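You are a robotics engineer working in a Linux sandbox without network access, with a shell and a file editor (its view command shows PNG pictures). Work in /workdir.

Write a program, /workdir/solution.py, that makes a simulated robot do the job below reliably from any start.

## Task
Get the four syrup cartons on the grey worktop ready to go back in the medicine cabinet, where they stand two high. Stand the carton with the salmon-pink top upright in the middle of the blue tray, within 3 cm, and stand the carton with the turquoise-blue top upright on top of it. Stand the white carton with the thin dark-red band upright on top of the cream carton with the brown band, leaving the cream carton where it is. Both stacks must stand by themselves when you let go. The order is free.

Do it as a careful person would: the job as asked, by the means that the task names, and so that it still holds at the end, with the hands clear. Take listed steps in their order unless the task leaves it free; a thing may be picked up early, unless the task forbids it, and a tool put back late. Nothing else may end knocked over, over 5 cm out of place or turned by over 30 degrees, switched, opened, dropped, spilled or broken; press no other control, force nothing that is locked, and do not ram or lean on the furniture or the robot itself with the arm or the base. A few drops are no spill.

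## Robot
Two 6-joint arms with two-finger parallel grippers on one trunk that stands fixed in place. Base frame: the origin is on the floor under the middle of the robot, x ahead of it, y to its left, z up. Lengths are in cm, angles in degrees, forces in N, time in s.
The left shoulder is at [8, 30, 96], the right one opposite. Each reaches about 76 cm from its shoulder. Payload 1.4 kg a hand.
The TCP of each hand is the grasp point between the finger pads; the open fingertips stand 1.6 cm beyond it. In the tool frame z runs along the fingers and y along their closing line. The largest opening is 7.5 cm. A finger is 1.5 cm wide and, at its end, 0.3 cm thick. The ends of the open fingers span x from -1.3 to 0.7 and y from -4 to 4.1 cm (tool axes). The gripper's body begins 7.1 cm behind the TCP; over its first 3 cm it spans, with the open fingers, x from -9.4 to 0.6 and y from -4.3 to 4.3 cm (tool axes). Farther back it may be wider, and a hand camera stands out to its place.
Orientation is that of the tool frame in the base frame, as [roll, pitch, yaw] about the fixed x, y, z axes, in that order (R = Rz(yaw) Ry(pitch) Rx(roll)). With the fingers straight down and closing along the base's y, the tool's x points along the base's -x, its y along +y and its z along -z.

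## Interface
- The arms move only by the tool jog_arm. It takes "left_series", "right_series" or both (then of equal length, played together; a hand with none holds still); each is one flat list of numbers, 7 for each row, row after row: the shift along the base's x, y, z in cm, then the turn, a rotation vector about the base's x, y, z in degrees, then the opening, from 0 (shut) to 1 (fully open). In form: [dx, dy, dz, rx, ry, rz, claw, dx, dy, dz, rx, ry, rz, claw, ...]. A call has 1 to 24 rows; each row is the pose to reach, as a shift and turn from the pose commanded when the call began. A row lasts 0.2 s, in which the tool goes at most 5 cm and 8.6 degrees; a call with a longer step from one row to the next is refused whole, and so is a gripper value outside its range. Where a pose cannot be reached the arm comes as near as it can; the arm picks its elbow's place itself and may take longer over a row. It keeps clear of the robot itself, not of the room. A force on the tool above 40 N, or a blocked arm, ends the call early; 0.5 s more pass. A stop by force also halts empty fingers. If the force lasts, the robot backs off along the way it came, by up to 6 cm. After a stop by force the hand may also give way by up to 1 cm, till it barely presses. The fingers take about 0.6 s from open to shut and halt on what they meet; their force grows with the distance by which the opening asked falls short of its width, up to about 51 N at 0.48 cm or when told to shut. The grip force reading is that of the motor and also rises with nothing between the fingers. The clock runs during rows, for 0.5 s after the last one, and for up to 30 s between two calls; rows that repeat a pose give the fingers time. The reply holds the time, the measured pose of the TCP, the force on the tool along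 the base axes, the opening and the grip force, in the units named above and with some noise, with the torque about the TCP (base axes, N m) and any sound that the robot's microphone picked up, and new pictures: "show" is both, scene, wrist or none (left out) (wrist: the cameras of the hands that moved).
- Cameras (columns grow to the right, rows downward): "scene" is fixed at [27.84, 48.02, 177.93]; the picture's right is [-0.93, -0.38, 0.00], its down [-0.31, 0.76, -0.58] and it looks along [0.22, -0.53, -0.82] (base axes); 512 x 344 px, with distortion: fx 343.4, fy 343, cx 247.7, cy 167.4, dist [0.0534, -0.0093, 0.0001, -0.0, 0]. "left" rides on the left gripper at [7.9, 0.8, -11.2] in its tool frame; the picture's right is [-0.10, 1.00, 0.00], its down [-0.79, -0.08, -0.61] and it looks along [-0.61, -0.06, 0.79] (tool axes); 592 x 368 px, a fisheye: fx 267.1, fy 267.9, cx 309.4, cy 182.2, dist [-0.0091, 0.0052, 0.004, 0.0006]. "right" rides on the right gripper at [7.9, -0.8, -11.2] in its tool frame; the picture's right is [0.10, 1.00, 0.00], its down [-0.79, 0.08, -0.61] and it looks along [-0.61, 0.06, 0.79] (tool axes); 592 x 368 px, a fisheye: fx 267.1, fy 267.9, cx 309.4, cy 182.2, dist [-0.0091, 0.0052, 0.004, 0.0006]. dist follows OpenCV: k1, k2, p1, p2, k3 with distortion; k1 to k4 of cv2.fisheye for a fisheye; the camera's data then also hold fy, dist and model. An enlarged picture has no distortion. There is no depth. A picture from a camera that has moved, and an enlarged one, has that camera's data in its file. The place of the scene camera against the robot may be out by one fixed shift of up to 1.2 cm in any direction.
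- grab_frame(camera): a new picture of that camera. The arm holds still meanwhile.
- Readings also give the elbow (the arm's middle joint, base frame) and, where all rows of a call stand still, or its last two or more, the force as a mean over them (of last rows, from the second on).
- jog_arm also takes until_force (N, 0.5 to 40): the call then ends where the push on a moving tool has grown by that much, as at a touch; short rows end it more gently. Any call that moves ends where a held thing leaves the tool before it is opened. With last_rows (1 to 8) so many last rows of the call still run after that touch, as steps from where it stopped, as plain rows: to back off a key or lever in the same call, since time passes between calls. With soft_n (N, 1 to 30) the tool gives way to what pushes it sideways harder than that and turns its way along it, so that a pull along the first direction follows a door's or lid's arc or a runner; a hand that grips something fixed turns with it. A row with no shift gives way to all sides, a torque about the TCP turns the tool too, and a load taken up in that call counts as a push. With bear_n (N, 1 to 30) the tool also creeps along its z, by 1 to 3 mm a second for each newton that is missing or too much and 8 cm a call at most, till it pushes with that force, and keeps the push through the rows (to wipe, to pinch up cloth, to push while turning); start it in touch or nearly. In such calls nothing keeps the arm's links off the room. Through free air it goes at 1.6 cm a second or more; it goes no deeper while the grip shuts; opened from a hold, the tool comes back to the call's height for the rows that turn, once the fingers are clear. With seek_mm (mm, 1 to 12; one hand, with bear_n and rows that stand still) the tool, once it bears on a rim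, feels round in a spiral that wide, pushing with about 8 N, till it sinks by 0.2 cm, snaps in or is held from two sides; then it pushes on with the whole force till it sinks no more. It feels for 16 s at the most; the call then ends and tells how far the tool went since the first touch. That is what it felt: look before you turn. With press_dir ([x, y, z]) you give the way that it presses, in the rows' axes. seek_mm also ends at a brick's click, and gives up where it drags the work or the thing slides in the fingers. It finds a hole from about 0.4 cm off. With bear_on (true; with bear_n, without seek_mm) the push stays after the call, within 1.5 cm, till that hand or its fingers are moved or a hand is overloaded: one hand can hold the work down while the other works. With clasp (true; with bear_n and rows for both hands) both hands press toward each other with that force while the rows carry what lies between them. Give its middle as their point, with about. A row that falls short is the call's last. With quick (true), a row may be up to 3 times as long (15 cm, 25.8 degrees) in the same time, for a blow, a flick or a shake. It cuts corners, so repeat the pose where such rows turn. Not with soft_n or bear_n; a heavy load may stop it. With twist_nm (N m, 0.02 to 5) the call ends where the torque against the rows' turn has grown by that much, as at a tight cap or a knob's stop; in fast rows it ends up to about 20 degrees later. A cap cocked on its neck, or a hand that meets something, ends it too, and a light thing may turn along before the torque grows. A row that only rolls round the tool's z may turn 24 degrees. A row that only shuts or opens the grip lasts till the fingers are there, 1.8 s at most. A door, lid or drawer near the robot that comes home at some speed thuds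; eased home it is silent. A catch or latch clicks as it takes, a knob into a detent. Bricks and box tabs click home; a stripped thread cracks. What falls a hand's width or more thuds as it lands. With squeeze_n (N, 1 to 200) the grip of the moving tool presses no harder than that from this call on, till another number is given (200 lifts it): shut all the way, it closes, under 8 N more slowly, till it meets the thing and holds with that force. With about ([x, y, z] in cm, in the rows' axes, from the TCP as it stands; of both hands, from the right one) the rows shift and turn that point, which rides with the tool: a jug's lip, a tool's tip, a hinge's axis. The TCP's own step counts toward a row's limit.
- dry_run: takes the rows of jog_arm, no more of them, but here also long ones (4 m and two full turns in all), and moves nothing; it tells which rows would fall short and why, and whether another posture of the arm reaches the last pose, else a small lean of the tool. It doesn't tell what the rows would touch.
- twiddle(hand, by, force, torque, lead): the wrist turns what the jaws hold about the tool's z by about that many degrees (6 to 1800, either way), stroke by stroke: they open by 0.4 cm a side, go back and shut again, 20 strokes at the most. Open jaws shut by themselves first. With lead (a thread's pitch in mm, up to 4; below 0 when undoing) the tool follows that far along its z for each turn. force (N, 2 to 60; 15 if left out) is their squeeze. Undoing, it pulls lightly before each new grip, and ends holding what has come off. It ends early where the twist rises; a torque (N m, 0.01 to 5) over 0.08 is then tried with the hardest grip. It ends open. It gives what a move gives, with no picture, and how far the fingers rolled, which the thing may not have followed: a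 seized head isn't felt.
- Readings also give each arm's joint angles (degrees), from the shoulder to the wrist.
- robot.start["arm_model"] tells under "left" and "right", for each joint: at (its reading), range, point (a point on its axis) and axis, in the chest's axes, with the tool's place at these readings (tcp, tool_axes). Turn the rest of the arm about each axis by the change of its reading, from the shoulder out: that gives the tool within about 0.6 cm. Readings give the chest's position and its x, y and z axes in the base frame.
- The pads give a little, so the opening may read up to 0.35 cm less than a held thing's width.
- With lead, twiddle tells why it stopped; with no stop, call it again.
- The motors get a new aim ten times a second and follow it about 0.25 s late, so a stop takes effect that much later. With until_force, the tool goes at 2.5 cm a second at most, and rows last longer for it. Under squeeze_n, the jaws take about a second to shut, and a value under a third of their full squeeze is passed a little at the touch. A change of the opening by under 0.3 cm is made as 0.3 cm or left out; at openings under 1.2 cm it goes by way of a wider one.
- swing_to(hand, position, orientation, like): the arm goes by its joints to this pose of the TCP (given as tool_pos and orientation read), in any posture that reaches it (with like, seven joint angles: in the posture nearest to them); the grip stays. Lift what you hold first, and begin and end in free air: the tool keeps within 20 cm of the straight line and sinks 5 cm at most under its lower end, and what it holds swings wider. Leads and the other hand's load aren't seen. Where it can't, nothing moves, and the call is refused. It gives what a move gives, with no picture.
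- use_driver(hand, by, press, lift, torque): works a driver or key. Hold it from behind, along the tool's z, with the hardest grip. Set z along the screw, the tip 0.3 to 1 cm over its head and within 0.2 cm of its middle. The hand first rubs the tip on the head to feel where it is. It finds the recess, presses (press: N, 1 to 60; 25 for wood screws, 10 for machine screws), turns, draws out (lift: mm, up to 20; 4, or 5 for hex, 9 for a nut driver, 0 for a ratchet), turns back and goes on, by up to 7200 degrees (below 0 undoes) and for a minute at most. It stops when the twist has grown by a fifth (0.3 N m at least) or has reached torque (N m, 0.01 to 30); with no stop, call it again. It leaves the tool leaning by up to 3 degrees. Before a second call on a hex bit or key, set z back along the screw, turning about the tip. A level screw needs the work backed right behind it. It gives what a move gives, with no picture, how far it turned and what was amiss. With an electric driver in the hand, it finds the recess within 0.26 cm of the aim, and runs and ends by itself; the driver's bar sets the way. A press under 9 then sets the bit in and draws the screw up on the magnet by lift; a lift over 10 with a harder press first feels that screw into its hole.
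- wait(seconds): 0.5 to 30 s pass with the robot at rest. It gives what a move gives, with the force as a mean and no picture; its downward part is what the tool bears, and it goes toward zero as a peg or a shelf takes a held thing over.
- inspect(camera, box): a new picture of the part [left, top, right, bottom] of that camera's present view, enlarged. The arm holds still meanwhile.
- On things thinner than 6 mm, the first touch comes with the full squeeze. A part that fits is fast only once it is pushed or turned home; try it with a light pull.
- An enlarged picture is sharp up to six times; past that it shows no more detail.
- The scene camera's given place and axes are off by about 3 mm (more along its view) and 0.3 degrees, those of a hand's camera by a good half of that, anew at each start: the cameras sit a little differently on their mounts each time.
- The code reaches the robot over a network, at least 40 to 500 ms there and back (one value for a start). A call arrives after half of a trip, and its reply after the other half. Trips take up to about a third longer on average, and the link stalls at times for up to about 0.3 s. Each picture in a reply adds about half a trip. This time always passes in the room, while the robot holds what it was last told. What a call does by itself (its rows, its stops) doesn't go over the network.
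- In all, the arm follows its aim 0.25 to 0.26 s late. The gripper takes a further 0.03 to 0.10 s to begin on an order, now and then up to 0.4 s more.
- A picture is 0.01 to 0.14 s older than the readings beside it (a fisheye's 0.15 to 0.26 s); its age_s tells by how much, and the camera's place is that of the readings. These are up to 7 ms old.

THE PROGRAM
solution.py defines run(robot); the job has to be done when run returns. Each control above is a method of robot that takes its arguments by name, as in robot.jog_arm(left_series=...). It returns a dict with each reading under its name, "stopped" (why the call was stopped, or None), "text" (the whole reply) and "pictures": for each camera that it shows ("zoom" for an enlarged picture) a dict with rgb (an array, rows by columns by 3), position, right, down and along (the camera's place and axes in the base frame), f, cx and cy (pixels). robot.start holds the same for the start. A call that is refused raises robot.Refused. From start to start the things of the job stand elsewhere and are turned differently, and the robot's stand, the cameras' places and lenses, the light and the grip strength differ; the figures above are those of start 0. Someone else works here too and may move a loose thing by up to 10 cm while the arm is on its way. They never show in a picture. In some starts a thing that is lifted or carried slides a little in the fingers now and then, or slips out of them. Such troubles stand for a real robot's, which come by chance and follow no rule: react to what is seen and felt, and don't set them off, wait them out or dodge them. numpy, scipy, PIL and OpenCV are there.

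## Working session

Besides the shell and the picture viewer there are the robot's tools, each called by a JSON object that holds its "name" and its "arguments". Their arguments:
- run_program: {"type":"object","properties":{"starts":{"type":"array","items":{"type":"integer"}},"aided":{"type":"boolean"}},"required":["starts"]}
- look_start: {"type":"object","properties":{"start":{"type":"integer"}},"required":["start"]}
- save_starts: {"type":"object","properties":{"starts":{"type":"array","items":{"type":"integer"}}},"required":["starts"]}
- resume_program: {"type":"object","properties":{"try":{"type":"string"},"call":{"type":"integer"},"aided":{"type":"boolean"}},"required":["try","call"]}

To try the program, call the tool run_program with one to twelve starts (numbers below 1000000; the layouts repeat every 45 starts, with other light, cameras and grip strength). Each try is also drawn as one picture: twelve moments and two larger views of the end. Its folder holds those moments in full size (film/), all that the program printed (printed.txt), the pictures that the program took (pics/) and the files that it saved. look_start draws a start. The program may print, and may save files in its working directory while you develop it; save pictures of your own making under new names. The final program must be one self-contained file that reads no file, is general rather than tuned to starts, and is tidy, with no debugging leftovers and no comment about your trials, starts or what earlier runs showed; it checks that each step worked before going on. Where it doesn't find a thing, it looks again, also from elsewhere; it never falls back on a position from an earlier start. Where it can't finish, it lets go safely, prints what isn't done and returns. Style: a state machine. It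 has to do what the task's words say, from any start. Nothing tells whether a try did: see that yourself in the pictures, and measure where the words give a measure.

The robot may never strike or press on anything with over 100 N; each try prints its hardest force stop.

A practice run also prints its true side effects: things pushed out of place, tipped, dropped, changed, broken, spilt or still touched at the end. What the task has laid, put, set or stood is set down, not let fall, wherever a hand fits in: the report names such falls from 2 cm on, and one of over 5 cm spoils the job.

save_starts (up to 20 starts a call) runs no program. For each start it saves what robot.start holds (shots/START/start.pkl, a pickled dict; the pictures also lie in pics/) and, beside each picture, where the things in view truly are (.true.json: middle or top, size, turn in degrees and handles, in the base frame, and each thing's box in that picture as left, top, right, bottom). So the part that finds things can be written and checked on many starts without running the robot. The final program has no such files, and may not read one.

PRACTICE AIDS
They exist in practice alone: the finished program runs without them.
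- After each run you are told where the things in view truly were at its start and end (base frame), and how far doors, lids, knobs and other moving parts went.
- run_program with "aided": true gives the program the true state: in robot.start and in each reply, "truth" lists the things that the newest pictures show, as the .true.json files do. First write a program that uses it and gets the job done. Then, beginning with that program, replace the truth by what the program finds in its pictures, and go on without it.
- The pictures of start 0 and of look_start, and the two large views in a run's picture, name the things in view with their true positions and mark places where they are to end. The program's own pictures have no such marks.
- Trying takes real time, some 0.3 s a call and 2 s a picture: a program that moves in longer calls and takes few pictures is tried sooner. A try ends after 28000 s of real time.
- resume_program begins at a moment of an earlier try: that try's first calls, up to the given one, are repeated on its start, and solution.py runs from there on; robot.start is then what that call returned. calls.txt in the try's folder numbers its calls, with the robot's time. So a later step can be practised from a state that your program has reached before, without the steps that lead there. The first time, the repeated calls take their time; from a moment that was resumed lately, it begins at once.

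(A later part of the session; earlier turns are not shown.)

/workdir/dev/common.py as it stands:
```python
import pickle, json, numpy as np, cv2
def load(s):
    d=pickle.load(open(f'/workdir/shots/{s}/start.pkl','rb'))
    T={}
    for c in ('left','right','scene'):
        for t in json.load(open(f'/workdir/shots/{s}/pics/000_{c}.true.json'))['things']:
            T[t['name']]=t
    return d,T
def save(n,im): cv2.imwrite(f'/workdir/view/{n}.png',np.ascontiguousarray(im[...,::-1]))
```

View /workdir/view/sheet0.png

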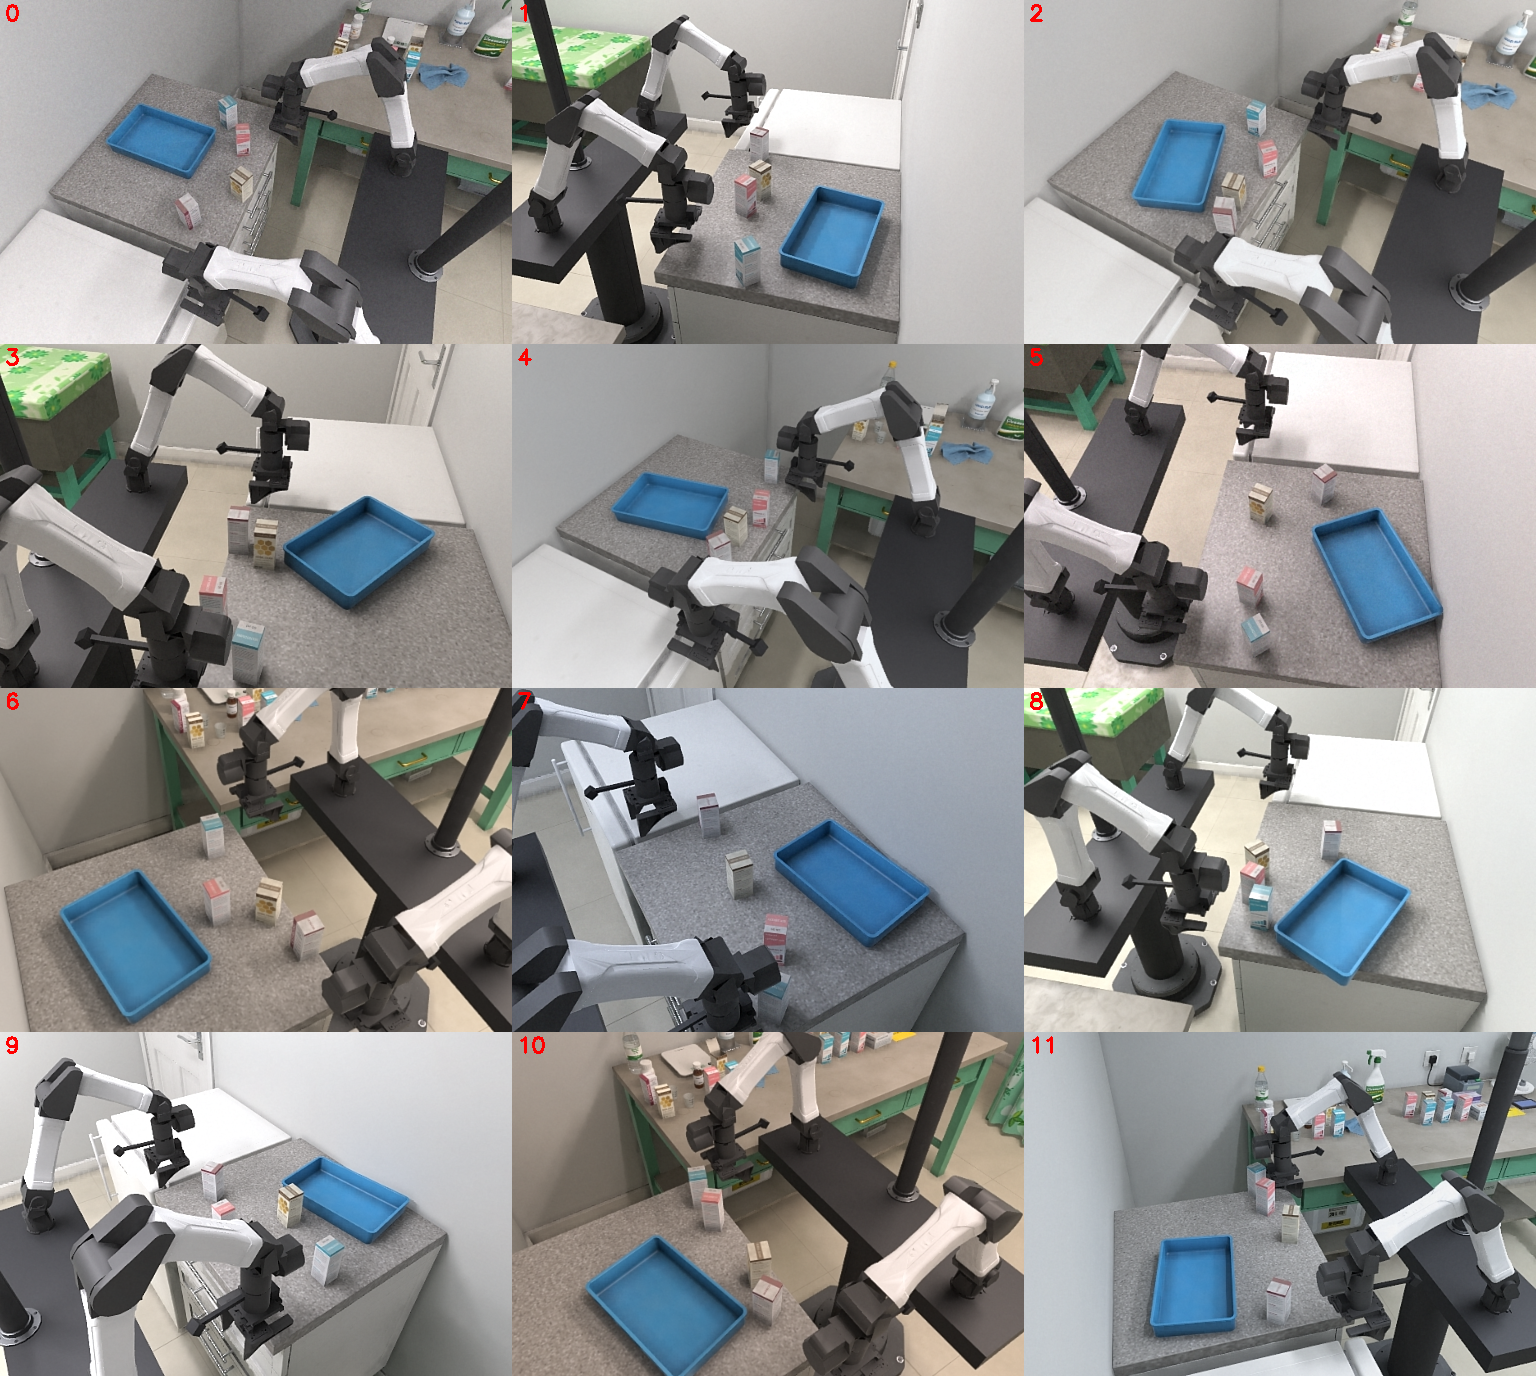

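View /workdir/view/sheet2.png

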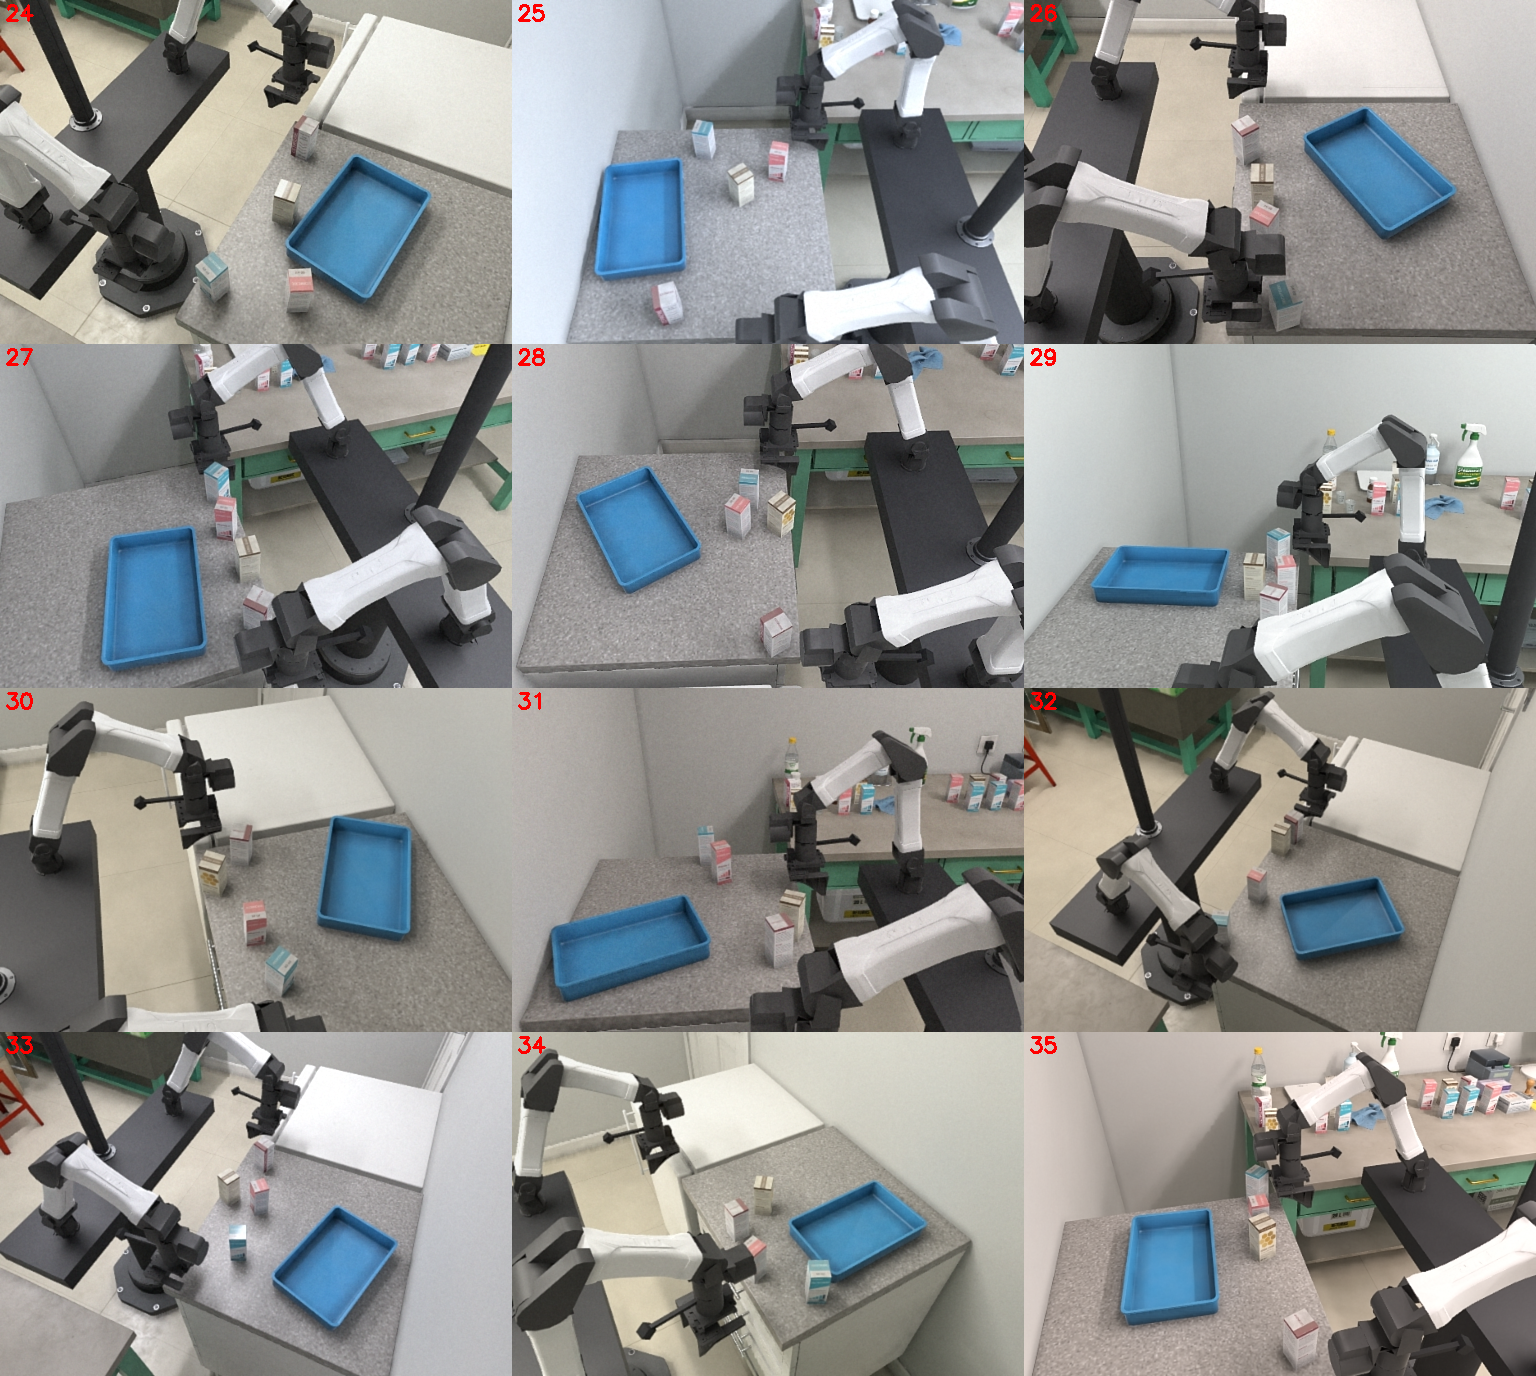

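```bash
cd /workdir/dev; python3 -c "
from common import *
ims=[load(s)[0]['pictures']['scene']['rgb'] for s in (37,38,40,41,42,44)]
save('s',np.vstack([np.hstack(ims[r*3:r*3+3]) for r in range(2)]))
for s in range(45):
    d,T=load(s)
    t=T.get('top supply chest drawer')
    print(s,t and (t['centre'],t['axis']), d['left_orientation'], d['right_orientation'], d['chest position'])
"
```

```text
0 ([69.2, -10.0, 74.4], [-1.0, 0.0, 0.0]) [179.5, 0.1, 179.5] [-179.7, 0.4, -179.6] [0.0, 0.01, 96.0]
1 ([64.2, -10.0, 74.4], [-1.0, 0.0, 0.0]) [179.6, -0.5, 179.5] [-179.6, 0.5, 179.5] [0.02, 0.0, 96.01]
2 ([74.2, -5.0, 74.4], [-1.0, 0.0, 0.0]) [180.0, 0.0, 179.4] [-179.7, 0.3, -179.5] [-0.01, -0.0, 96.01]
3 ([59.2, -5.0, 74.4], [-1.0, 0.0, 0.0]) [179.6, -0.2, 179.4] [179.6, 0.4, -180.0] [0.01, -0.01, 95.99]
4 ([69.2, -10.0, 74.4], [-1.0, 0.0, 0.0]) [179.6, 0.1, 179.5] [179.6, 0.3, -179.9] [0.02, 0.01, 96.0]
5 ([59.2, -10.0, 74.4], [-1.0, 0.0, 0.0]) [179.6, 0.1, 179.9] [179.7, 0.2, -180.0] [-0.01, 0.01, 96.01]
6 ([64.2, -5.0, 74.4], [-1.0, 0.0, 0.0]) [-179.5, -0.8, 179.7] [179.6, 0.2, 180.0] [0.02, -0.01, 96.01]
7 ([54.2, -5.0, 74.4], [-1.0, 0.0, 0.0]) [179.6, 0.3, 180.0] [-179.7, 0.2, -179.9] [-0.0, -0.0, 95.99]
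8 ([64.2, -5.0, 74.4], [-1.0, 0.0, 0.0]) [-179.7, 0.4, 179.4] [179.7, 0.2, -179.5] [-0.01, 0.01, 96.0]
9 ([59.2, -5.0, 74.4], [-1.0, 0.0, 0.0]) [179.6, 0.1, 179.3] [-179.6, 0.7, -179.4] [-0.0, -0.01, 95.98]
10 ([64.2, -5.0, 74.4], [-1.0, 0.0, 0.0]) [179.7, -0.1, 179.4] [179.7, 0.4, -180.0] [-0.0, 0.02, 95.98]
11 ([64.2, -5.0, 74.4], [-1.0, 0.0, 0.0]) [179.6, 0.3, 179.4] [-179.7, 0.7, -179.7] [0.01, 0.0, 96.01]
12 ([64.2, -5.0, 74.4], [-1.0, 0.0, 0.0]) [179.6, 0.2, 179.5] [-179.7, 0.1, -179.9] [0.0, -0.01, 96.0]
13 ([54.2, -5.0, 74.4], [-1.0, 0.0, 0.0]) [-179.5, -0.1, 179.9] [179.5, 0.1, -179.4] [-0.0, -0.01, 96.0]
14 ([64.2, -5.0, 74.4], [-1.0, 0.0, 0.0]) [-179.6, 0.3, 179.4] [-179.7, 0.3, -179.6] [-0.0, -0.0, 96.0]
15 None [-179.6, -1.0, -179.9] [-179.4, -0.1, -179.9] [-0.01, -0.02, 96.0]
16 ([54.2, -5.0, 74.4], [-1.0, 0.0, 0.0]) [179.7, 0.4, 179.3] [-179.6, 0.2, 179.9] [0.0, 0.01, 95.99]
17 ([69.2, -5.0, 74.4], [-1.0, 0.0, 0.0]) [179.7, 1.0, 179.4] [-179.5, 0.2, 180.0] [-0.01, 0.02, 96.0]
18 ([59.2, -10.0, 74.4], [-1.0, 0.0, 0.0]) [-179.8, 0.1, 179.5] [-179.6, 0.2, 180.0] [0.0, -0.01, 96.0]
19 ([64.2, -5.0, 74.4], [-1.0, 0.0, 0.0]) [-179.5, 0.6, 180.0] [179.5, 0.0, 180.0] [0.01, -0.0, 96.0]
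20 ([64.2, -5.0, 74.4], [-1.0, 0.0, 0.0]) [179.7, 0.4, 179.4] [-179.7, 0.6, -179.5] [-0.01, 0.01, 96.0]
21 ([69.2, -5.0, 74.4], [-1.0, 0.0, 0.0]) [-179.8, 0.2, 179.6] [-179.6, 0.2, 179.9] [0.01, 0.0, 96.02]
22 ([59.2, -10.0, 74.4], [-1.0, 0.0, 0.0]) [179.7, 0.1, 179.3] [179.9, 0.5, 180.0] [0.01, 0.0, 96.01]
23 ([69.2, -10.0, 74.4], [-1.0, 0.0, 0.0]) [179.5, 0.5, 179.6] [179.7, 0.3, -180.0] [0.01, -0.0, 95.99]
24 None [-179.6, -0.9, 179.5] [-179.5, 0.3, -179.6] [0.01, -0.0, 96.0]
25 ([54.2, -5.0, 74.4], [-1.0, 0.0, 0.0]) [-179.6, 0.1, 179.6] [-179.9, 0.2, -179.5] [0.01, 0.0, 96.0]
26 ([64.2, -5.0, 74.4], [-1.0, 0.0, 0.0]) [179.6, 0.3, 179.9] [-179.7, -0.4, -179.6] [0.0, 0.0, 96.0]
27 ([64.2, -5.0, 74.4], [-1.0, 0.0, 0.0]) [179.7, 0.1, -180.0] [-179.6, 0.5, -179.4] [-0.0, -0.0, 95.99]
28 ([64.2, -5.0, 74.4], [-1.0, 0.0, 0.0]) [-179.6, -0.1, -180.0] [179.6, 0.0, -179.4] [0.0, 0.0, 96.0]
29 ([59.2, -10.0, 74.4], [-1.0, 0.0, 0.0]) [-179.5, -1.1, 179.7] [179.9, 0.3, -179.4] [-0.01, 0.0, 96.0]
30 ([64.2, -5.0, 74.4], [-1.0, 0.0, 0.0]) [-179.6, 0.2, 180.0] [179.6, 0.4, 180.0] [0.01, -0.02, 96.0]
31 ([59.2, -20.0, 74.4], [-1.0, 0.0, 0.0]) [179.8, -0.1, 179.6] [-179.6, 0.7, 179.9] [0.0, -0.03, 96.0]
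32 ([59.2, -5.0, 74.4], [-1.0, 0.0, 0.0]) [179.8, -0.1, 179.4] [-179.4, 0.6, -179.5] [0.0, -0.01, 95.99]
33 ([64.2, -5.0, 74.4], [-1.0, 0.0, 0.0]) [-179.6, 0.6, -180.0] [-179.6, 0.1, 179.9] [0.02, 0.0, 96.03]
34 None [179.7, 0.3, -179.9] [179.7, 0.7, -179.5] [0.0, -0.01, 96.0]
35 ([69.2, -5.0, 74.4], [-1.0, 0.0, 0.0]) [-179.5, 0.3, 179.5] [179.6, 0.4, -179.4] [-0.01, -0.0, 95.98]
36 ([64.2, -5.0, 74.4], [-1.0, 0.0, 0.0]) [-179.6, 0.3, 179.5] [-179.7, 0.4, 180.0] [0.01, 0.01, 96.0]
37 ([64.2, -5.0, 74.4], [-1.0, 0.0, 0.0]) [-179.6, -0.7, 179.5] [-179.7, 0.1, -179.5] [-0.01, 0.02, 96.0]
38 ([54.2, -5.0, 74.4], [-1.0, 0.0, 0.0]) [179.6, 0.2, 179.3] [-179.7, 0.4, -179.9] [-0.01, -0.0, 95.98]
39 ([64.2, -5.0, 74.4], [-1.0, 0.0, 0.0]) [179.9, 0.5, 179.7] [179.6, 0.3, -179.7] [0.0, 0.01, 96.01]
40 None [179.6, -0.7, 179.5] [-179.8, -0.1, 179.5] [0.01, 0.01, 96.0]
41 ([64.2, -5.0, 74.4], [-1.0, 0.0, 0.0]) [179.6, 0.0, 179.9] [-179.7, 0.3, 180.0] [0.01, 0.01, 96.0]
42 ([59.2, -10.0, 74.4], [-1.0, 0.0, 0.0]) [179.5, 0.2, 180.0] [179.8, 0.3, -179.9] [0.0, -0.01, 96.01]
43 ([64.2, -5.0, 74.4], [-1.0, 0.0, 0.0]) [179.6, 0.3, 179.5] [179.7, 0.4, -179.4] [0.0, 0.0, 96.0]
44 ([64.2, -10.0, 74.4], [-1.0, 0.0, 0.0]) [-179.6, -0.1, 179.4] [179.7, -0.3, 180.0] [-0.0, 0.0, 96.0]
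```

View /workdir/view/s.png

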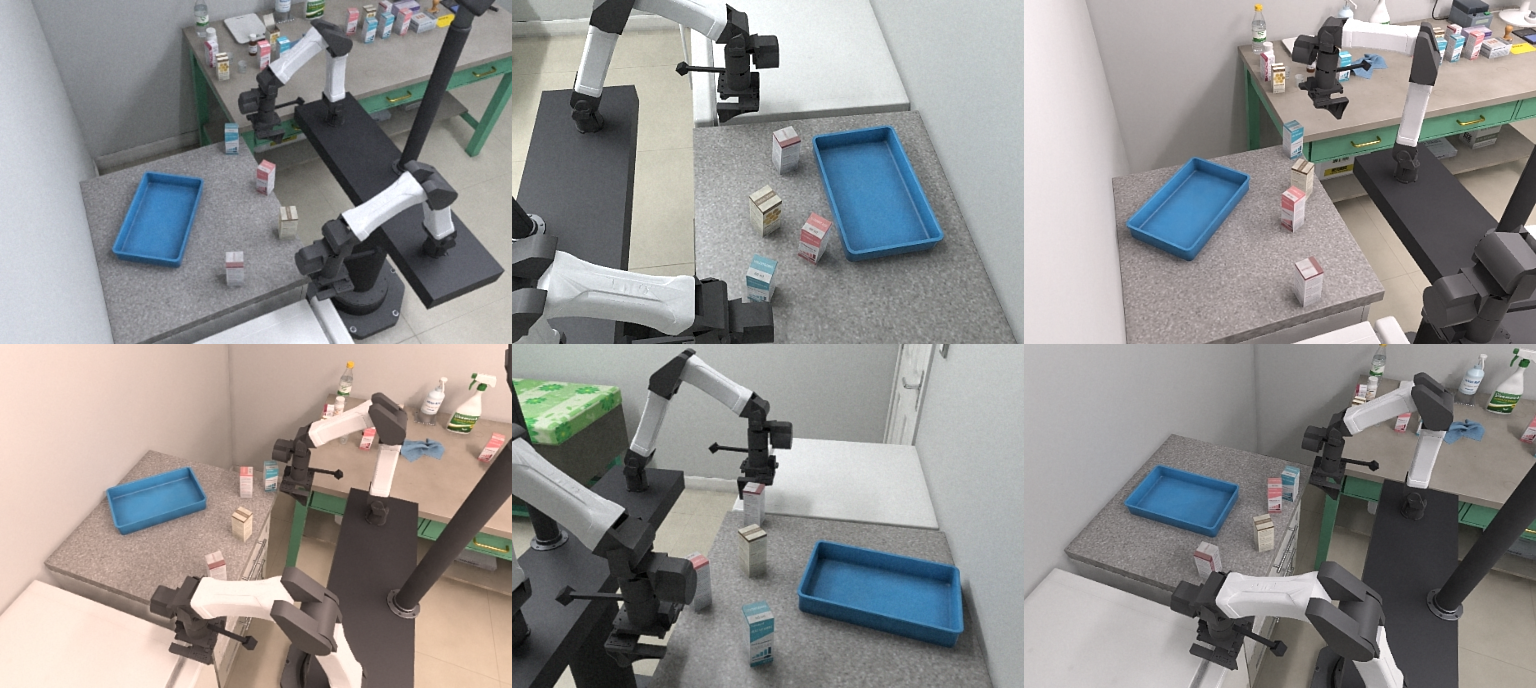

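```bash
cd /workdir/dev; python3 -c "
from common import *
rows=[]
for s in range(45):
    d,T=load(s)
    g=lambda n:np.array(T[n].get('centre',T[n].get('top'))[:2])
    R=lambda p:(np.hypot(p[0]-6,p[1]-30)-2,np.hypot(p[0]-6,p[1]+30)-2)
    tr=[k for k in T if k.startswith('blue')][0]
    t=g(tr); r=R(t); side=int(np.argmin(r))
    az=np.degrees(np.arctan2(t[1]-(30,-30)[side],t[0]-6))
    rel=(T[tr]['yaw']-az+90)%180-90
    print('%2d %-18s L%.1f R%.1f rel%4.0f'%(s,tr,*r,rel),' '.join('%s L%.0f R%.0f |'%(k[:5],*R(g(k))) for k in ('vitamin C syrup carton','multivitamin carton','allergy syrup carton','cough syrup carton')))
print(T[tr]); print(load(1)[1].keys()); print([v for k,v in load(1)[1].items() if k.startswith('blue')])
"; pip list 2>/dev/null | head -50; free -g
```

```text
 0 blue stock tray    L83.0 R76.0 rel  74 vitam L66 R49 | multi L80 R57 | aller L54 R66 | cough L52 R50 |
 1 blue stock tray    L88.4 R75.8 rel -18 vitam L65 R52 | multi L87 R57 | aller L48 R64 | cough L61 R57 |
 2 blue stock tray    L74.1 R75.9 rel  42 vitam L60 R51 | multi L77 R58 | aller L50 R63 | cough L54 R60 |
 3 blue stock tray    L61.5 R70.5 rel -22 vitam L53 R34 | multi L65 R39 | aller L38 R48 | cough L45 R50 |
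 4 blue stock tray    L76.4 R74.9 rel  80 vitam L58 R47 | multi L77 R49 | aller L50 R60 | cough L55 R54 |
 5 blue stock tray    L83.5 R73.4 rel  14 vitam L68 R44 | multi L79 R47 | aller L62 R70 | cough L51 R52 |
 6 blue stock tray    L76.6 R72.5 rel  -7 vitam L60 R56 | multi L67 R43 | aller L40 R54 | cough L49 R49 |
 7 blue stock tray    L79.1 R69.6 rel  -3 vitam L66 R44 | multi L70 R37 | aller L49 R68 | cough L55 R53 |
 8 blue stock tray    L80.5 R62.2 rel -35 vitam L63 R40 | multi L70 R43 | aller L63 R64 | cough L55 R42 |
 9 blue stock tray    L82.3 R74.6 rel  -4 vitam L49 R45 | multi L75 R49 | aller L46 R61 | cough L66 R59 |
10 blue stock tray    L66.1 R65.7 rel -11 vitam L60 R41 | multi L67 R38 | aller L45 R58 | cough L46 R50 |
11 blue stock tray    L74.4 R79.3 rel   9 vitam L68 R45 | multi L76 R45 | aller L53 R73 | cough L55 R47 |
12 blue stock tray    L75.4 R80.0 rel  18 vitam L52 R55 | multi L60 R46 | aller L49 R62 | cough L46 R47 |
13 blue stock tray    L75.0 R68.9 rel -18 vitam L64 R46 | multi L67 R39 | aller L61 R77 | cough L57 R60 |
14 blue stock tray    L77.1 R64.7 rel   4 vitam L76 R45 | multi L67 R37 | aller L47 R61 | cough L59 R45 |
15 blue stock tray    L82.6 R76.0 rel -75 vitam L59 R44 | multi L76 R43 | aller L56 R70 | cough L50 R51 |
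16 blue stock tray    L73.6 R67.0 rel -19 vitam L53 R46 | multi L59 R43 | aller L44 R61 | cough L47 R48 |
17 blue stock tray    L76.0 R70.9 rel  12 vitam L55 R51 | multi L71 R46 | aller L42 R63 | cough L48 R55 |
18 blue stock tray    L82.5 R75.0 rel -15 vitam L63 R43 | multi L89 R67 | aller L54 R52 | cough L61 R63 |
19 blue stock tray    L72.8 R72.2 rel   9 vitam L60 R39 | multi L72 R43 | aller L48 R61 | cough L48 R45 |
20 blue stock tray    L75.9 R65.6 rel -19 vitam L56 R40 | multi L66 R49 | aller L58 R68 | cough L60 R50 |
21 blue stock tray    L80.9 R71.2 rel  77 vitam L61 R49 | multi L80 R53 | aller L54 R71 | cough L55 R51 |
22 blue stock tray    L78.1 R71.7 rel -14 vitam L62 R54 | multi L72 R46 | aller L52 R63 | cough L51 R48 |
23 blue stock tray    L91.8 R72.0 rel  12 vitam L71 R44 | multi L83 R52 | aller L50 R60 | cough L70 R57 |
24 blue stock tray    L70.7 R71.1 rel  14 vitam L78 R60 | multi L70 R43 | aller L47 R63 | cough L59 R55 |
25 blue stock tray    L76.8 R73.9 rel -13 vitam L59 R38 | multi L78 R56 | aller L61 R78 | cough L60 R49 |
26 blue stock tray    L71.8 R72.3 rel  56 vitam L62 R43 | multi L76 R45 | aller L43 R51 | cough L54 R46 |
27 blue stock tray    L62.5 R67.1 rel  16 vitam L53 R44 | multi L62 R39 | aller L40 R60 | cough L44 R50 |
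28 blue stock tray    L80.2 R74.4 rel  13 vitam L59 R52 | multi L63 R46 | aller L40 R64 | cough L52 R42 |
29 blue stock tray    L81.7 R63.2 rel  85 vitam L57 R34 | multi L70 R34 | aller L49 R40 | cough L63 R41 |
30 blue stock tray    L75.6 R80.3 rel  -8 vitam L53 R51 | multi L62 R48 | aller L46 R66 | cough L40 R56 |
31 blue stock tray    L78.6 R72.8 rel -87 vitam L82 R50 | multi L92 R56 | aller L49 R46 | cough L52 R38 |
32 blue stock tray    L69.5 R63.3 rel -71 vitam L52 R40 | multi L64 R32 | aller L36 R57 | cough L37 R51 |
33 blue stock tray    L83.8 R75.3 rel -31 vitam L56 R55 | multi L67 R49 | aller L44 R61 | cough L48 R47 |
34 blue stock tray    L88.8 R71.5 rel  87 vitam L66 R43 | multi L81 R52 | aller L58 R49 | cough L64 R60 |
35 blue stock tray    L80.5 R72.1 rel -19 vitam L67 R49 | multi L75 R45 | aller L49 R67 | cough L63 R52 |
36 blue stock tray    L74.5 R67.8 rel -26 vitam L63 R44 | multi L75 R44 | aller L48 R50 | cough L59 R51 |
37 blue stock tray    L80.1 R73.6 rel -48 vitam L52 R42 | multi L70 R40 | aller L58 R74 | cough L42 R53 |
38 blue stock tray    L69.2 R69.6 rel  28 vitam L63 R51 | multi L61 R38 | aller L49 R61 | cough L51 R46 |
39 blue stock tray    L75.2 R72.3 rel -36 vitam L64 R42 | multi L74 R49 | aller L56 R72 | cough L49 R44 |
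40 blue stock tray    L87.9 R61.6 rel -42 vitam L62 R38 | multi L82 R33 | aller L51 R52 | cough L67 R31 |
41 blue stock tray    L81.2 R74.7 rel -61 vitam L70 R45 | multi L71 R37 | aller L43 R57 | cough L52 R45 |
42 blue stock tray    L78.2 R71.8 rel  64 vitam L55 R34 | multi L73 R46 | aller L40 R58 | cough L53 R48 |
43 blue stock tray    L77.2 R75.1 rel  45 vitam L66 R47 | multi L68 R41 | aller L49 R62 | cough L54 R47 |
44 blue stock tray    L76.9 R71.0 rel  72 vitam L60 R42 | multi L64 R38 | aller L51 R64 | cough L49 R47 |
{'name': 'blue stock tray', 'top': [75.4, -7.5, 87.3], 'size': [17.0, 28.0], 'yaw': -90.0}
dict_keys(['vitamin C syrup carton', 'blue stock tray', 'multivitamin carton', 'allergy syrup carton', 'cough syrup carton', 'top supply chest drawer', 'second supply chest drawer'])
[{'name': 'blue stock tray', 'centre': [82.8, -17.7, 89.5], 'size': [19.0, 30.0, 5.0], 'yaw': 171.0, 'tilt': 0, 'foot_top_z': [87.0, 92.0], 'box': [267, 185, 373, 289]}]
               total        used        free      shared  buff/cache   available
Mem:               3           0           3           0           0           3
Swap:              0           0           0
```

```bash
cd /workdir; cat > solution.py <<'E'
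import numpy as np, pickle, time, os, sys
from scipy.spatial.transform import Rotation as Rot
LOG=[]
def tool(pitch,yaw):
    p,y=np.radians([pitch,yaw])
    z=np.array([np.cos(p)*np.cos(y),np.cos(p)*np.sin(y),-np.sin(p)])
    yy=np.array([-np.sin(y),np.cos(y),0])
    return np.column_stack([np.cross(yy,z),yy,z])
def project(c,P):
    d=np.atleast_2d(P)-c['position']
    x,y,z=d@c['right'],d@c['down'],d@c['along']
    x,y=x/z,y/z; r=x*x+y*y; k=1+c['dist'][0]*r+c['dist'][1]*r*r
    return np.c_[c['f']*x*k+c['cx'],c['fy']*y*k+c['cy']]
def run(robot):
    print(os.getcwd(), sys.version, [m for m in dir(robot)])
    st=robot.start
    print(st.get('truth'))
    cmd={h:(np.array(st[h+'_tool_pos']),Rot.from_euler('xyz',st[h+'_orientation'],degrees=True).as_matrix()) for h in('left','right')}
    def rec(tag,r):
        LOG.append((tag,r,dict(cmd))); print('==',tag); print(r['text']); return r
    def rows(h,p,R,claw=1,n=None):
        p0,R0=cmd[h]; dp=np.array(p)-p0; rv=Rot.from_matrix(R@R0.T).as_rotvec(degrees=True)
        n=n or int(max(np.linalg.norm(dp)/3,np.linalg.norm(rv)/6))+1
        return [float(v) for i in range(1,n+1) for v in (*dp*i/n,*rv*i/n,claw)]
    def go(h,p,R,claw=1,**k):
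        r=robot.jog_arm(**{h+'_series':rows(h,p,R,claw)},**k); cmd[h]=(np.array(p,float),R); return rec(f'go {h} {p}',r)
    sc=st['pictures']['scene']
    def zoom(P,half,tag):
        u,v=project(sc,P)[0]
        return rec(tag,robot.inspect(camera='scene',box=[int(u-half),int(v-half),int(u+half),int(v+half)]))
    for h,s in(('left',1),('right',-1)):
        go(h,[30,30*s,108],tool(90,0))
        go(h,[36,30*s,112],tool(50,-25*s),show='both')
    T={t['name']:t for t in st['truth']}
    for n,t in T.items():
        if 'carton' in n: zoom(t['centre'],28,n)
    tr=[t for n,t in T.items() if 'tray' in n][0]
    zoom(tr.get('top',tr.get('centre')),70,'tray')
    rec('full',robot.inspect(camera='scene',box=[0,0,512,344]))
    rec('hand zoom',robot.inspect(camera='right',box=[150,60,450,300]))
    go('right',[55,-20,112],tool(15,12),show='both')
    zoom([48,-21,112],70,'gripper')
    go('right',[74,-12,110],tool(10,15),show='both')
    for r in (72,73,74,75,76):
        for pitch,z in((10,97.5),(0,106)):
            p=[6+(r+2)*np.cos(np.radians(15)),-30+(r+2)*np.sin(np.radians(15)),z]
            rec(f'dry {r} {pitch}',robot.dry_run(right_series=rows('right',p,tool(pitch,15),n=1)))
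    for r in (70,72,73,74,75,76):
        p=[6+(r+2)*np.cos(np.radians(15)),-30+(r+2)*np.sin(np.radians(15)),106]
        go('right',p,tool(0,15))
    zoom([74,-12,106],70,'gripper far')
    go('right',[55,-20,112],tool(15,12),show='both')
    pickle.dump(LOG,open('log.pkl','wb'))
E
```

```text
(no output)
```

{"name": "run_program", "arguments": {"starts": [0], "aided": true}}

```text
start 0: the program ran to its end; ended at 33 s after 32 calls; force stops 0; side effects: vitc tipped; picture: runs/005_start0/film.png
truly, at the start (base frame, cm): vitamin C syrup carton middle [55.6, -17.0, 92.7], turned -153.0 degrees; blue stock tray top [81.3, -9.5, 87.3], turned -91.0 degrees; multivitamin carton middle [65.0, -26.6, 92.5], turned 149.0 degrees; allergy syrup carton middle [59.7, 12.5, 92.3], turned -118.0 degrees; cough syrup carton middle [49.5, -1.4, 92.3], turned 161.0 degrees; top supply chest drawer middle [69.2, -10.0, 74.4], slid to 0.0 (shut 0.0, open 44.5)
truly, at the end (base frame, cm): vitamin C syrup carton middle [11.1, -18.9, 6.8], turned -40.0 degrees; blue stock tray top [81.8, -9.4, 87.3], turned -91.0 degrees; multivitamin carton middle [65.0, -26.6, 92.5], turned 149.0 degrees; allergy syrup carton middle [59.7, 12.5, 92.3], turned -118.0 degrees; cough syrup carton middle [49.5, -1.4, 92.3], turned 161.0 degrees; blue stock tray middle [81.8, -9.4, 89.5], turned -91.0 degrees; top supply chest drawer middle [69.2, -10.0, 74.4], slid to -0.0 (shut 0.0, open 44.5)
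truly, parts that move: top supply chest drawer slides from 0 (shut) to 445 (open) mm: 0 at the start, 0 to 0 on the way, -0 at the end; second supply chest drawer slides from 0 (shut) to 445 (open) mm: 0 at the start, 0 to 0 on the way, 0 at the end
08]
left_opening: 7.5
left_gripper_force: 0.0
left_joint angles: [-6.4, -10.0, 0.0, 98.3, 56.4, 70.9, -25.1]
left_elbow: [3.4, 29.69, 122.01]
right_tool_pos: [80.32, -11.15, 103.02]
right_orientation: [-8.3, 87.9, 6.5]
right_ft_force: [-2.3, -1.0, 1.9]
right_torque: [-0.04, 0.08, 0.08]
right_opening: 7.5
right_gripper_force: 0.1
right_joint angles: [14.1, 76.2, 0.0, 17.9, -6.2, 89.3, -0.3]
right_elbow: [32.79, -23.3, 102.3]
right hand out of reach, approached as far as the arm can: row 1 (row 1: the arm is stretched; short by 1.1 cm and 0.0 degrees)
right joints allow a turn about the tool's z of: [110.0, -110.0]
chest position: [0.0, 0.01, 96.0]
chest axes: [[1.0, 0.0, 0.0], [0.0, 1.0, 0.0], [0.0, 0.0, 1.0]]
== go right [np.float64(81.34221445054733), np.float64(-9.81211448200338), 106]
t: 28.7
left_tool_pos: [38.39, 29.94, 107.02]
left_orientation: [179.8, 39.4, 155.1]
left_ft_force: [2.5, 0.2, 1.9]
left_torque: [0.01, 0.04, 0.08]
left_opening: 7.5
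left_gripper_force: 0.1
left_joint angles: [-6.4, -10.0, 0.0, 98.3, 56.4, 70.9, -25.1]
left_elbow: [3.4, 29.69, 122.01]
right_tool_pos: [80.32, -11.15, 103.02]
right_orientation: [-8.3, 87.9, 6.5]
right_ft_force: [-3.3, -1.7, 2.3]
right_torque: [-0.04, 0.07, 0.08]
right_opening: 7.5
right_gripper_force: 0.0
right_joint angles: [14.1, 76.2, 0.0, 17.9, -6.2, 89.3, -0.3]
right_elbow: [32.79, -23.3, 102.3]
right hand out of reach, approached as far as the arm can: row 1 (row 1: the arm is stretched; short by 1.0 cm and 0.0 degrees)
right joints allow a turn about the tool's z of: [110.0, -110.0]
chest position: [0.0, 0.01, 96.0]
chest axes: [[1.0, 0.0, 0.0], [0.0, 1.0, 0.0], [0.0, 0.0, 1.0]]
== gripper far
2.48 times; it has an f, cx and cy of its own
== go right [55, -20, 112]
t: 32.1
left_tool_pos: [38.38, 29.94, 107.02]
left_orientation: [179.8, 39.4, 155.1]
left_ft_force: [1.7, 0.1, 1.1]
left_torque: [0.02, 0.03, 0.03]
left_opening: 7.5
left_gripper_force: 0.0
left_joint angles: [-6.4, -10.0, 0.0, 98.4, 56.4, 70.9, -25.1]
left_elbow: [3.4, 29.69, 122.01]
right_tool_pos: [54.21, -20.97, 107.47]
right_orientation: [-179.6, 75.8, -167.7]
right_ft_force: [6.1, 2.6, 2.7]
right_torque: [0.05, -0.01, -0.04]
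right_opening: 7.5
right_gripper_force: 0.2
right_joint angles: [10.1, 0.2, 0.0, 114.5, -10.5, 88.2, -0.6]
right_elbow: [8.0, -29.6, 122.4]
right joints allow a turn about the tool's z of: [120.0, -110.0]
chest position: [0.0, 0.01, 96.0]
chest axes: [[1.0, 0.0, 0.0], [0.0, 1.0, 0.0], [0.0, 0.0, 1.0]]
heard: thud
```

```bash
cd /workdir/runs/005_start0; ls . pics film; cat calls.txt; grep -v -E "chest|elbow|torque|gripper_force|opening" printed.txt | cut -c1-400 | head -150
```

```text
.:
calls.txt
film
film.png
log.pkl
pics
printed.txt
solution.py

film:
00_0s.png
01_5s.png
02_5s.png
03_10s.png
04_16s.png
05_16s.png
06_19s.png
07_19s.png
08_25s.png
09_32s.png
10_32s.png
11_33s.png

pics:
000_left.json
000_left.png
000_right.json
000_right.png
000_scene.json
000_scene.png
002_left.json
002_left.png
002_scene.json
002_scene.png
004_right.json
004_right.png
004_scene.json
004_scene.png
005_zoom.json
005_zoom.png
006_zoom.json
006_zoom.png
007_zoom.json
007_zoom.png
008_zoom.json
008_zoom.png
009_zoom.json
009_zoom.png
010_zoom.json
010_zoom.png
011_zoom.json
011_zoom.png
012_right.json
012_right.png
012_scene.json
012_scene.png
013_zoom.json
013_zoom.png
014_right.json
014_right.png
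014_scene.json
014_scene.png
032_zoom.json
032_zoom.png
033_right.json
033_right.png
033_scene.json
033_scene.png
1 2.1 s jog_arm
2 4.5 s jog_arm
3 7.1 s jog_arm
4 9.5 s jog_arm
5 10.1 s inspect
6 10.6 s inspect
7 11.1 s inspect
8 11.6 s inspect
9 12.1 s inspect
10 12.6 s inspect
11 13.0 s inspect
12 15.6 s jog_arm
13 16.3 s inspect
14 18.9 s jog_arm
15 19.5 s dry_run
16 19.9 s dry_run
17 20.2 s dry_run
18 20.5 s dry_run
19 20.8 s dry_run
20 21.1 s dry_run
21 21.4 s dry_run
22 21.7 s dry_run
23 22.0 s dry_run
24 22.4 s dry_run
25 23.6 s jog_arm
26 24.6 s jog_arm
27 25.6 s jog_arm
28 26.7 s jog_arm
29 27.7 s jog_arm
30 28.7 s jog_arm
31 29.1 s inspect
32 32.1 s jog_arm
/workdir/runs/005_start0 3.13.15 (main, Aug  5 2026, 12:25:43) [GCC 15.3.0] ['Refused', '__class__', '__delattr__', '__dict__', '__dir__', '__doc__', '__eq__', '__firstlineno__', '__format__', '__ge__', '__getattr__', '__getattribute__', '__getstate__', '__gt__', '__hash__', '__init__', '__init_subclass__', '__le__', '__lt__', '__module__', '__ne__', '__new__', '__reduce__', '__reduce_ex__', '__re
== go left [30, 30, 108]
t: 2.1
left_tool_pos: [32.19, 30.03, 102.75]
left_orientation: [179.6, -1.1, 179.6]
left_ft_force: [-0.5, -1.4, -1.8]
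left_joint angles: [0.2, 9.2, 0.0, 83.9, 87.9, 90.4, -0.1]
left hand out of reach, approached as far as the arm can: row 7 (row 7: joint 4 at its end (1 is at the shoulder); short by 2.7 cm and 0.0 degrees)
right_tool_pos: [39.81, -29.98, 88.55]
right_orientation: [-179.7, 0.4, -179.5]
right_ft_force: [-0.9, -0.7, 0.1]
right_joint angles: [0.2, 26.6, 0.0, 93.3, 59.7, 90.3, -0.3]
left joints allow a turn about the tool's z of: [120.0, -120.0]
== go left [36, 30, 112]
t: 4.5
left_tool_pos: [38.42, 29.92, 107.08]
left_orientation: [179.7, 39.5, 155.0]
left_ft_force: [3.3, -1.1, 2.5]
left_joint angles: [-6.4, -9.9, 0.0, 98.2, 56.5, 70.9, -25.1]
right_tool_pos: [39.81, -29.98, 88.55]
right_orientation: [-179.7, 0.4, -179.5]
right_ft_force: [0.4, -0.3, 0.0]
right_joint angles: [0.2, 26.6, 0.0, 93.3, 59.7, 90.3, -0.3]
left joints allow a turn about the tool's z of: [90.0, -150.0]
== go right [30, -30, 108]
t: 7.1
left_tool_pos: [38.42, 29.92, 107.07]
left_orientation: [179.7, 39.5, 155.1]
left_ft_force: [2.7, 0.8, 1.6]
left_joint angles: [-6.4, -9.9, 0.0, 98.2, 56.5, 70.9, -25.1]
right_tool_pos: [32.27, -30.01, 102.78]
right_orientation: [-179.8, -0.7, -179.6]
right_ft_force: [0.4, 0.3, -2.2]
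right_joint angles: [0.2, 9.1, 0.0, 83.9, 87.7, 90.2, -0.3]
right hand out of reach, approached as far as the arm can: row 7 (row 7: joint 4 at its end (1 is at the shoulder); short by 2.5 cm and 0.0 degrees)
right joints allow a turn about the tool's z of: [120.0, -120.0]
== go right [36, -30, 112]
t: 9.5
left_tool_pos: [38.41, 29.93, 107.06]
left_orientation: [179.8, 39.5, 155.1]
left_ft_force: [2.3, 0.2, 2.1]
left_joint angles: [-6.4, -9.9, 0.0, 98.2, 56.5, 70.9, -25.1]
right_tool_pos: [38.39, -30.15, 107.31]
right_orientation: [179.9, 39.6, -155.1]
right_ft_force: [3.1, -0.2, 3.5]
right_joint angles: [-7.1, -9.7, 0.0, 97.4, 57.2, 70.2, -25.7]
right joints allow a turn about the tool's z of: [150.0, -90.0]
== vitamin C syrup carton
6.17 times; it has an f, cx and cy of its own
== multivitamin carton
6.19 times; it has an f, cx and cy of its own
== allergy syrup carton
6.18 times; it has an f, cx and cy of its own
== cough syrup carton
6.17 times; it has an f, cx and cy of its own
== tray
2.47 times; it has an f, cx and cy of its own
== full
1.02 times; it has an f, cx and cy of its own
== hand zoom
1.61 times; it has an f, cx and cy of its own
== go right [55, -20, 112]
t: 15.6
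left_tool_pos: [38.4, 29.94, 107.05]
left_orientation: [179.8, 39.5, 155.1]
left_ft_force: [2.0, -0.3, 2.4]
left_joint angles: [-6.4, -9.9, 0.0, 98.2, 56.5, 70.9, -25.1]
right_tool_pos: [57.21, -20.4, 107.19]
right_orientation: [-178.4, 74.5, -166.3]
right_ft_force: [-5.5, -2.1, -0.5]
right_joint angles: [10.1, 7.1, 0.0, 106.5, -8.1, 88.2, -1.0]
right joints allow a turn about the tool's z of: [120.0, -110.0]
== gripper
2.49 times; it has an f, cx and cy of its own
== go right [74, -12, 110]
t: 18.9
left_tool_pos: [38.39, 29.93, 107.04]
left_orientation: [179.8, 39.4, 155.1]
left_ft_force: [2.3, -0.2, 1.7]
left_joint angles: [-6.4, -9.9, 0.0, 98.3, 56.5, 70.9, -25.1]
right_tool_pos: [76.38, -12.52, 106.18]
right_orientation: [-178.5, 81.1, -163.8]
right_ft_force: [-16.0, -4.2, -3.6]
right_joint angles: [13.8, 59.2, 0.0, 33.7, 5.9, 89.1, -0.4]
right joints allow a turn about the tool's z of: [110.0, -110.0]
== dry 72 10
every row is in reach
== dry 72 0
every row is in reach
== dry 73 10
right hand would fall short: row 1 (row 1: the arm is stretched; short by 4.2 cm and 0.0 degrees; no clear posture reaches the last pose from here)
== dry 73 0
right hand would fall short: row 1 (row 1: the arm is stretched; short by 1.2 cm and 2.0 degrees; no clear posture reaches the last pose from here)
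== dry 74 10
right hand would fall short: row 1 (row 1: the arm is stretched; short by 6.9 cm and 0.0 degrees; no clear posture reaches the last pose from here)
== dry 74 0
right hand would fall short: row 1 (row 1: the arm is stretched; short by 3.5 cm and 5.0 degrees; no clear posture reaches the last pose from here)
== dry 75 10
right hand would fall short: row 1 (row 1: the arm is stretched; short by 9.5 cm and 0.0 degrees; no clear posture reaches the last pose from here)
== dry 75 0
right hand would fall short: row 1 (row 1: the arm is stretched; short by 5.0 cm and 6.0 degrees; no clear posture reaches the last pose from here)
== dry 76 10
right hand would fall short: row 1 (row 1: the arm is stretched; short by 11.0 cm and 0.0 degrees; no clear posture reaches the last pose from here)
== dry 76 0
right hand would fall short: row 1 (row 1: the arm is stretched; short by 6.4 cm and 7.0 degrees; no clear posture reaches the last pose from here)
== go right [np.float64(75.54665949281292), np.float64(-11.365028752618507), 106]
t: 23.6
left_tool_pos: [38.38, 29.94, 107.03]
left_orientation: [179.8, 39.4, 155.1]
left_ft_force: [1.9, -0.2, 1.3]
left_joint angles: [-6.4, -10.0, 0.0, 98.3, 56.5, 70.9, -25.1]
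right_tool_pos: [78.0, -11.78, 102.82]
right_orientation: [-11.1, 88.5, 3.6]
right_ft_force: [3.9, 1.0, 3.0]
right_joint angles: [14.1, 60.7, 0.0, 48.3, -20.6, 89.3, -0.3]
right joints allow a turn about the tool's z of: [110.0, -110.0]
== go right [np.float64(77.47851114539105), np.float64(-10.847390662413467), 106]
t: 24.6
left_tool_pos: [38.38, 29.93, 107.03]
left_orientation: [179.8, 39.4, 155.1]
left_ft_force: [1.4, 0.5, 1.0]
left_joint angles: [-6.4, -10.0, 0.0, 98.3, 56.5, 70.9, -25.1]
right_tool_pos: [79.81, -11.28, 102.88]
right_orientation: [-8.8, 88.0, 5.9]
right_ft_force: [-14.9, -5.3, 0.4]
right_joint angles: [14.1, 70.0, 0.0, 30.6, -12.5, 89.3, -0.3]
right joints allow a turn about the tool's z of: [110.0, -110.0]
== go right [np.float64(78.44443697168012), np.float64(-10.588571617310944), 106]
t: 25.6
left_tool_pos: [38.38, 29.94, 107.03]
left_orientation: [179.8, 39.4, 155.1]
left_ft_force: [2.4, -0.2, 2.2]
left_joint angles: [-6.4, -10.0, 0.0, 98.3, 56.5, 70.9, -25.1]
right_tool_pos: [80.32, -11.19, 102.93]
right_orientation: [-8.6, 88.0, 6.1]
right_ft_force: [-7.7, -1.9, 2.3]
right_joint angles: [14.1, 76.0, 0.0, 18.3, -6.3, 89.3, -0.3]
right hand out of reach, approached as far as the arm can: row 1 (row 1: the arm is stretched; short by 0.6 cm and 0.0 degrees)
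right joints allow a turn about the tool's z of: [110.0, -110.0]
== go right [np.float64(79.41036279796919), np.float64(-10.329752572208424), 106]
t: 26.7
left_tool_pos: [38.38, 29.94, 107.03]
left_orientation: [179.8, 39.4, 155.1]
left_ft_force: [1.7, 0.1, 2.1]
left_joint angles: [-6.4, -10.0, 0.0, 98.3, 56.4, 70.9, -25.1]
right_tool_pos: [80.32, -11.15, 103.02]
right_orientation: [-8.2, 87.9, 6.5]
right_ft_force: [-2.9, -2.1, 1.7]
right_joint angles: [14.1, 76.2, 0.0, 17.9, -6.2, 89.3, -0.3]
right hand out of reach, approached as far as the arm can: row 1 (row 1: the arm is stretched; short by 1.0 cm and 0.0 degrees)
```

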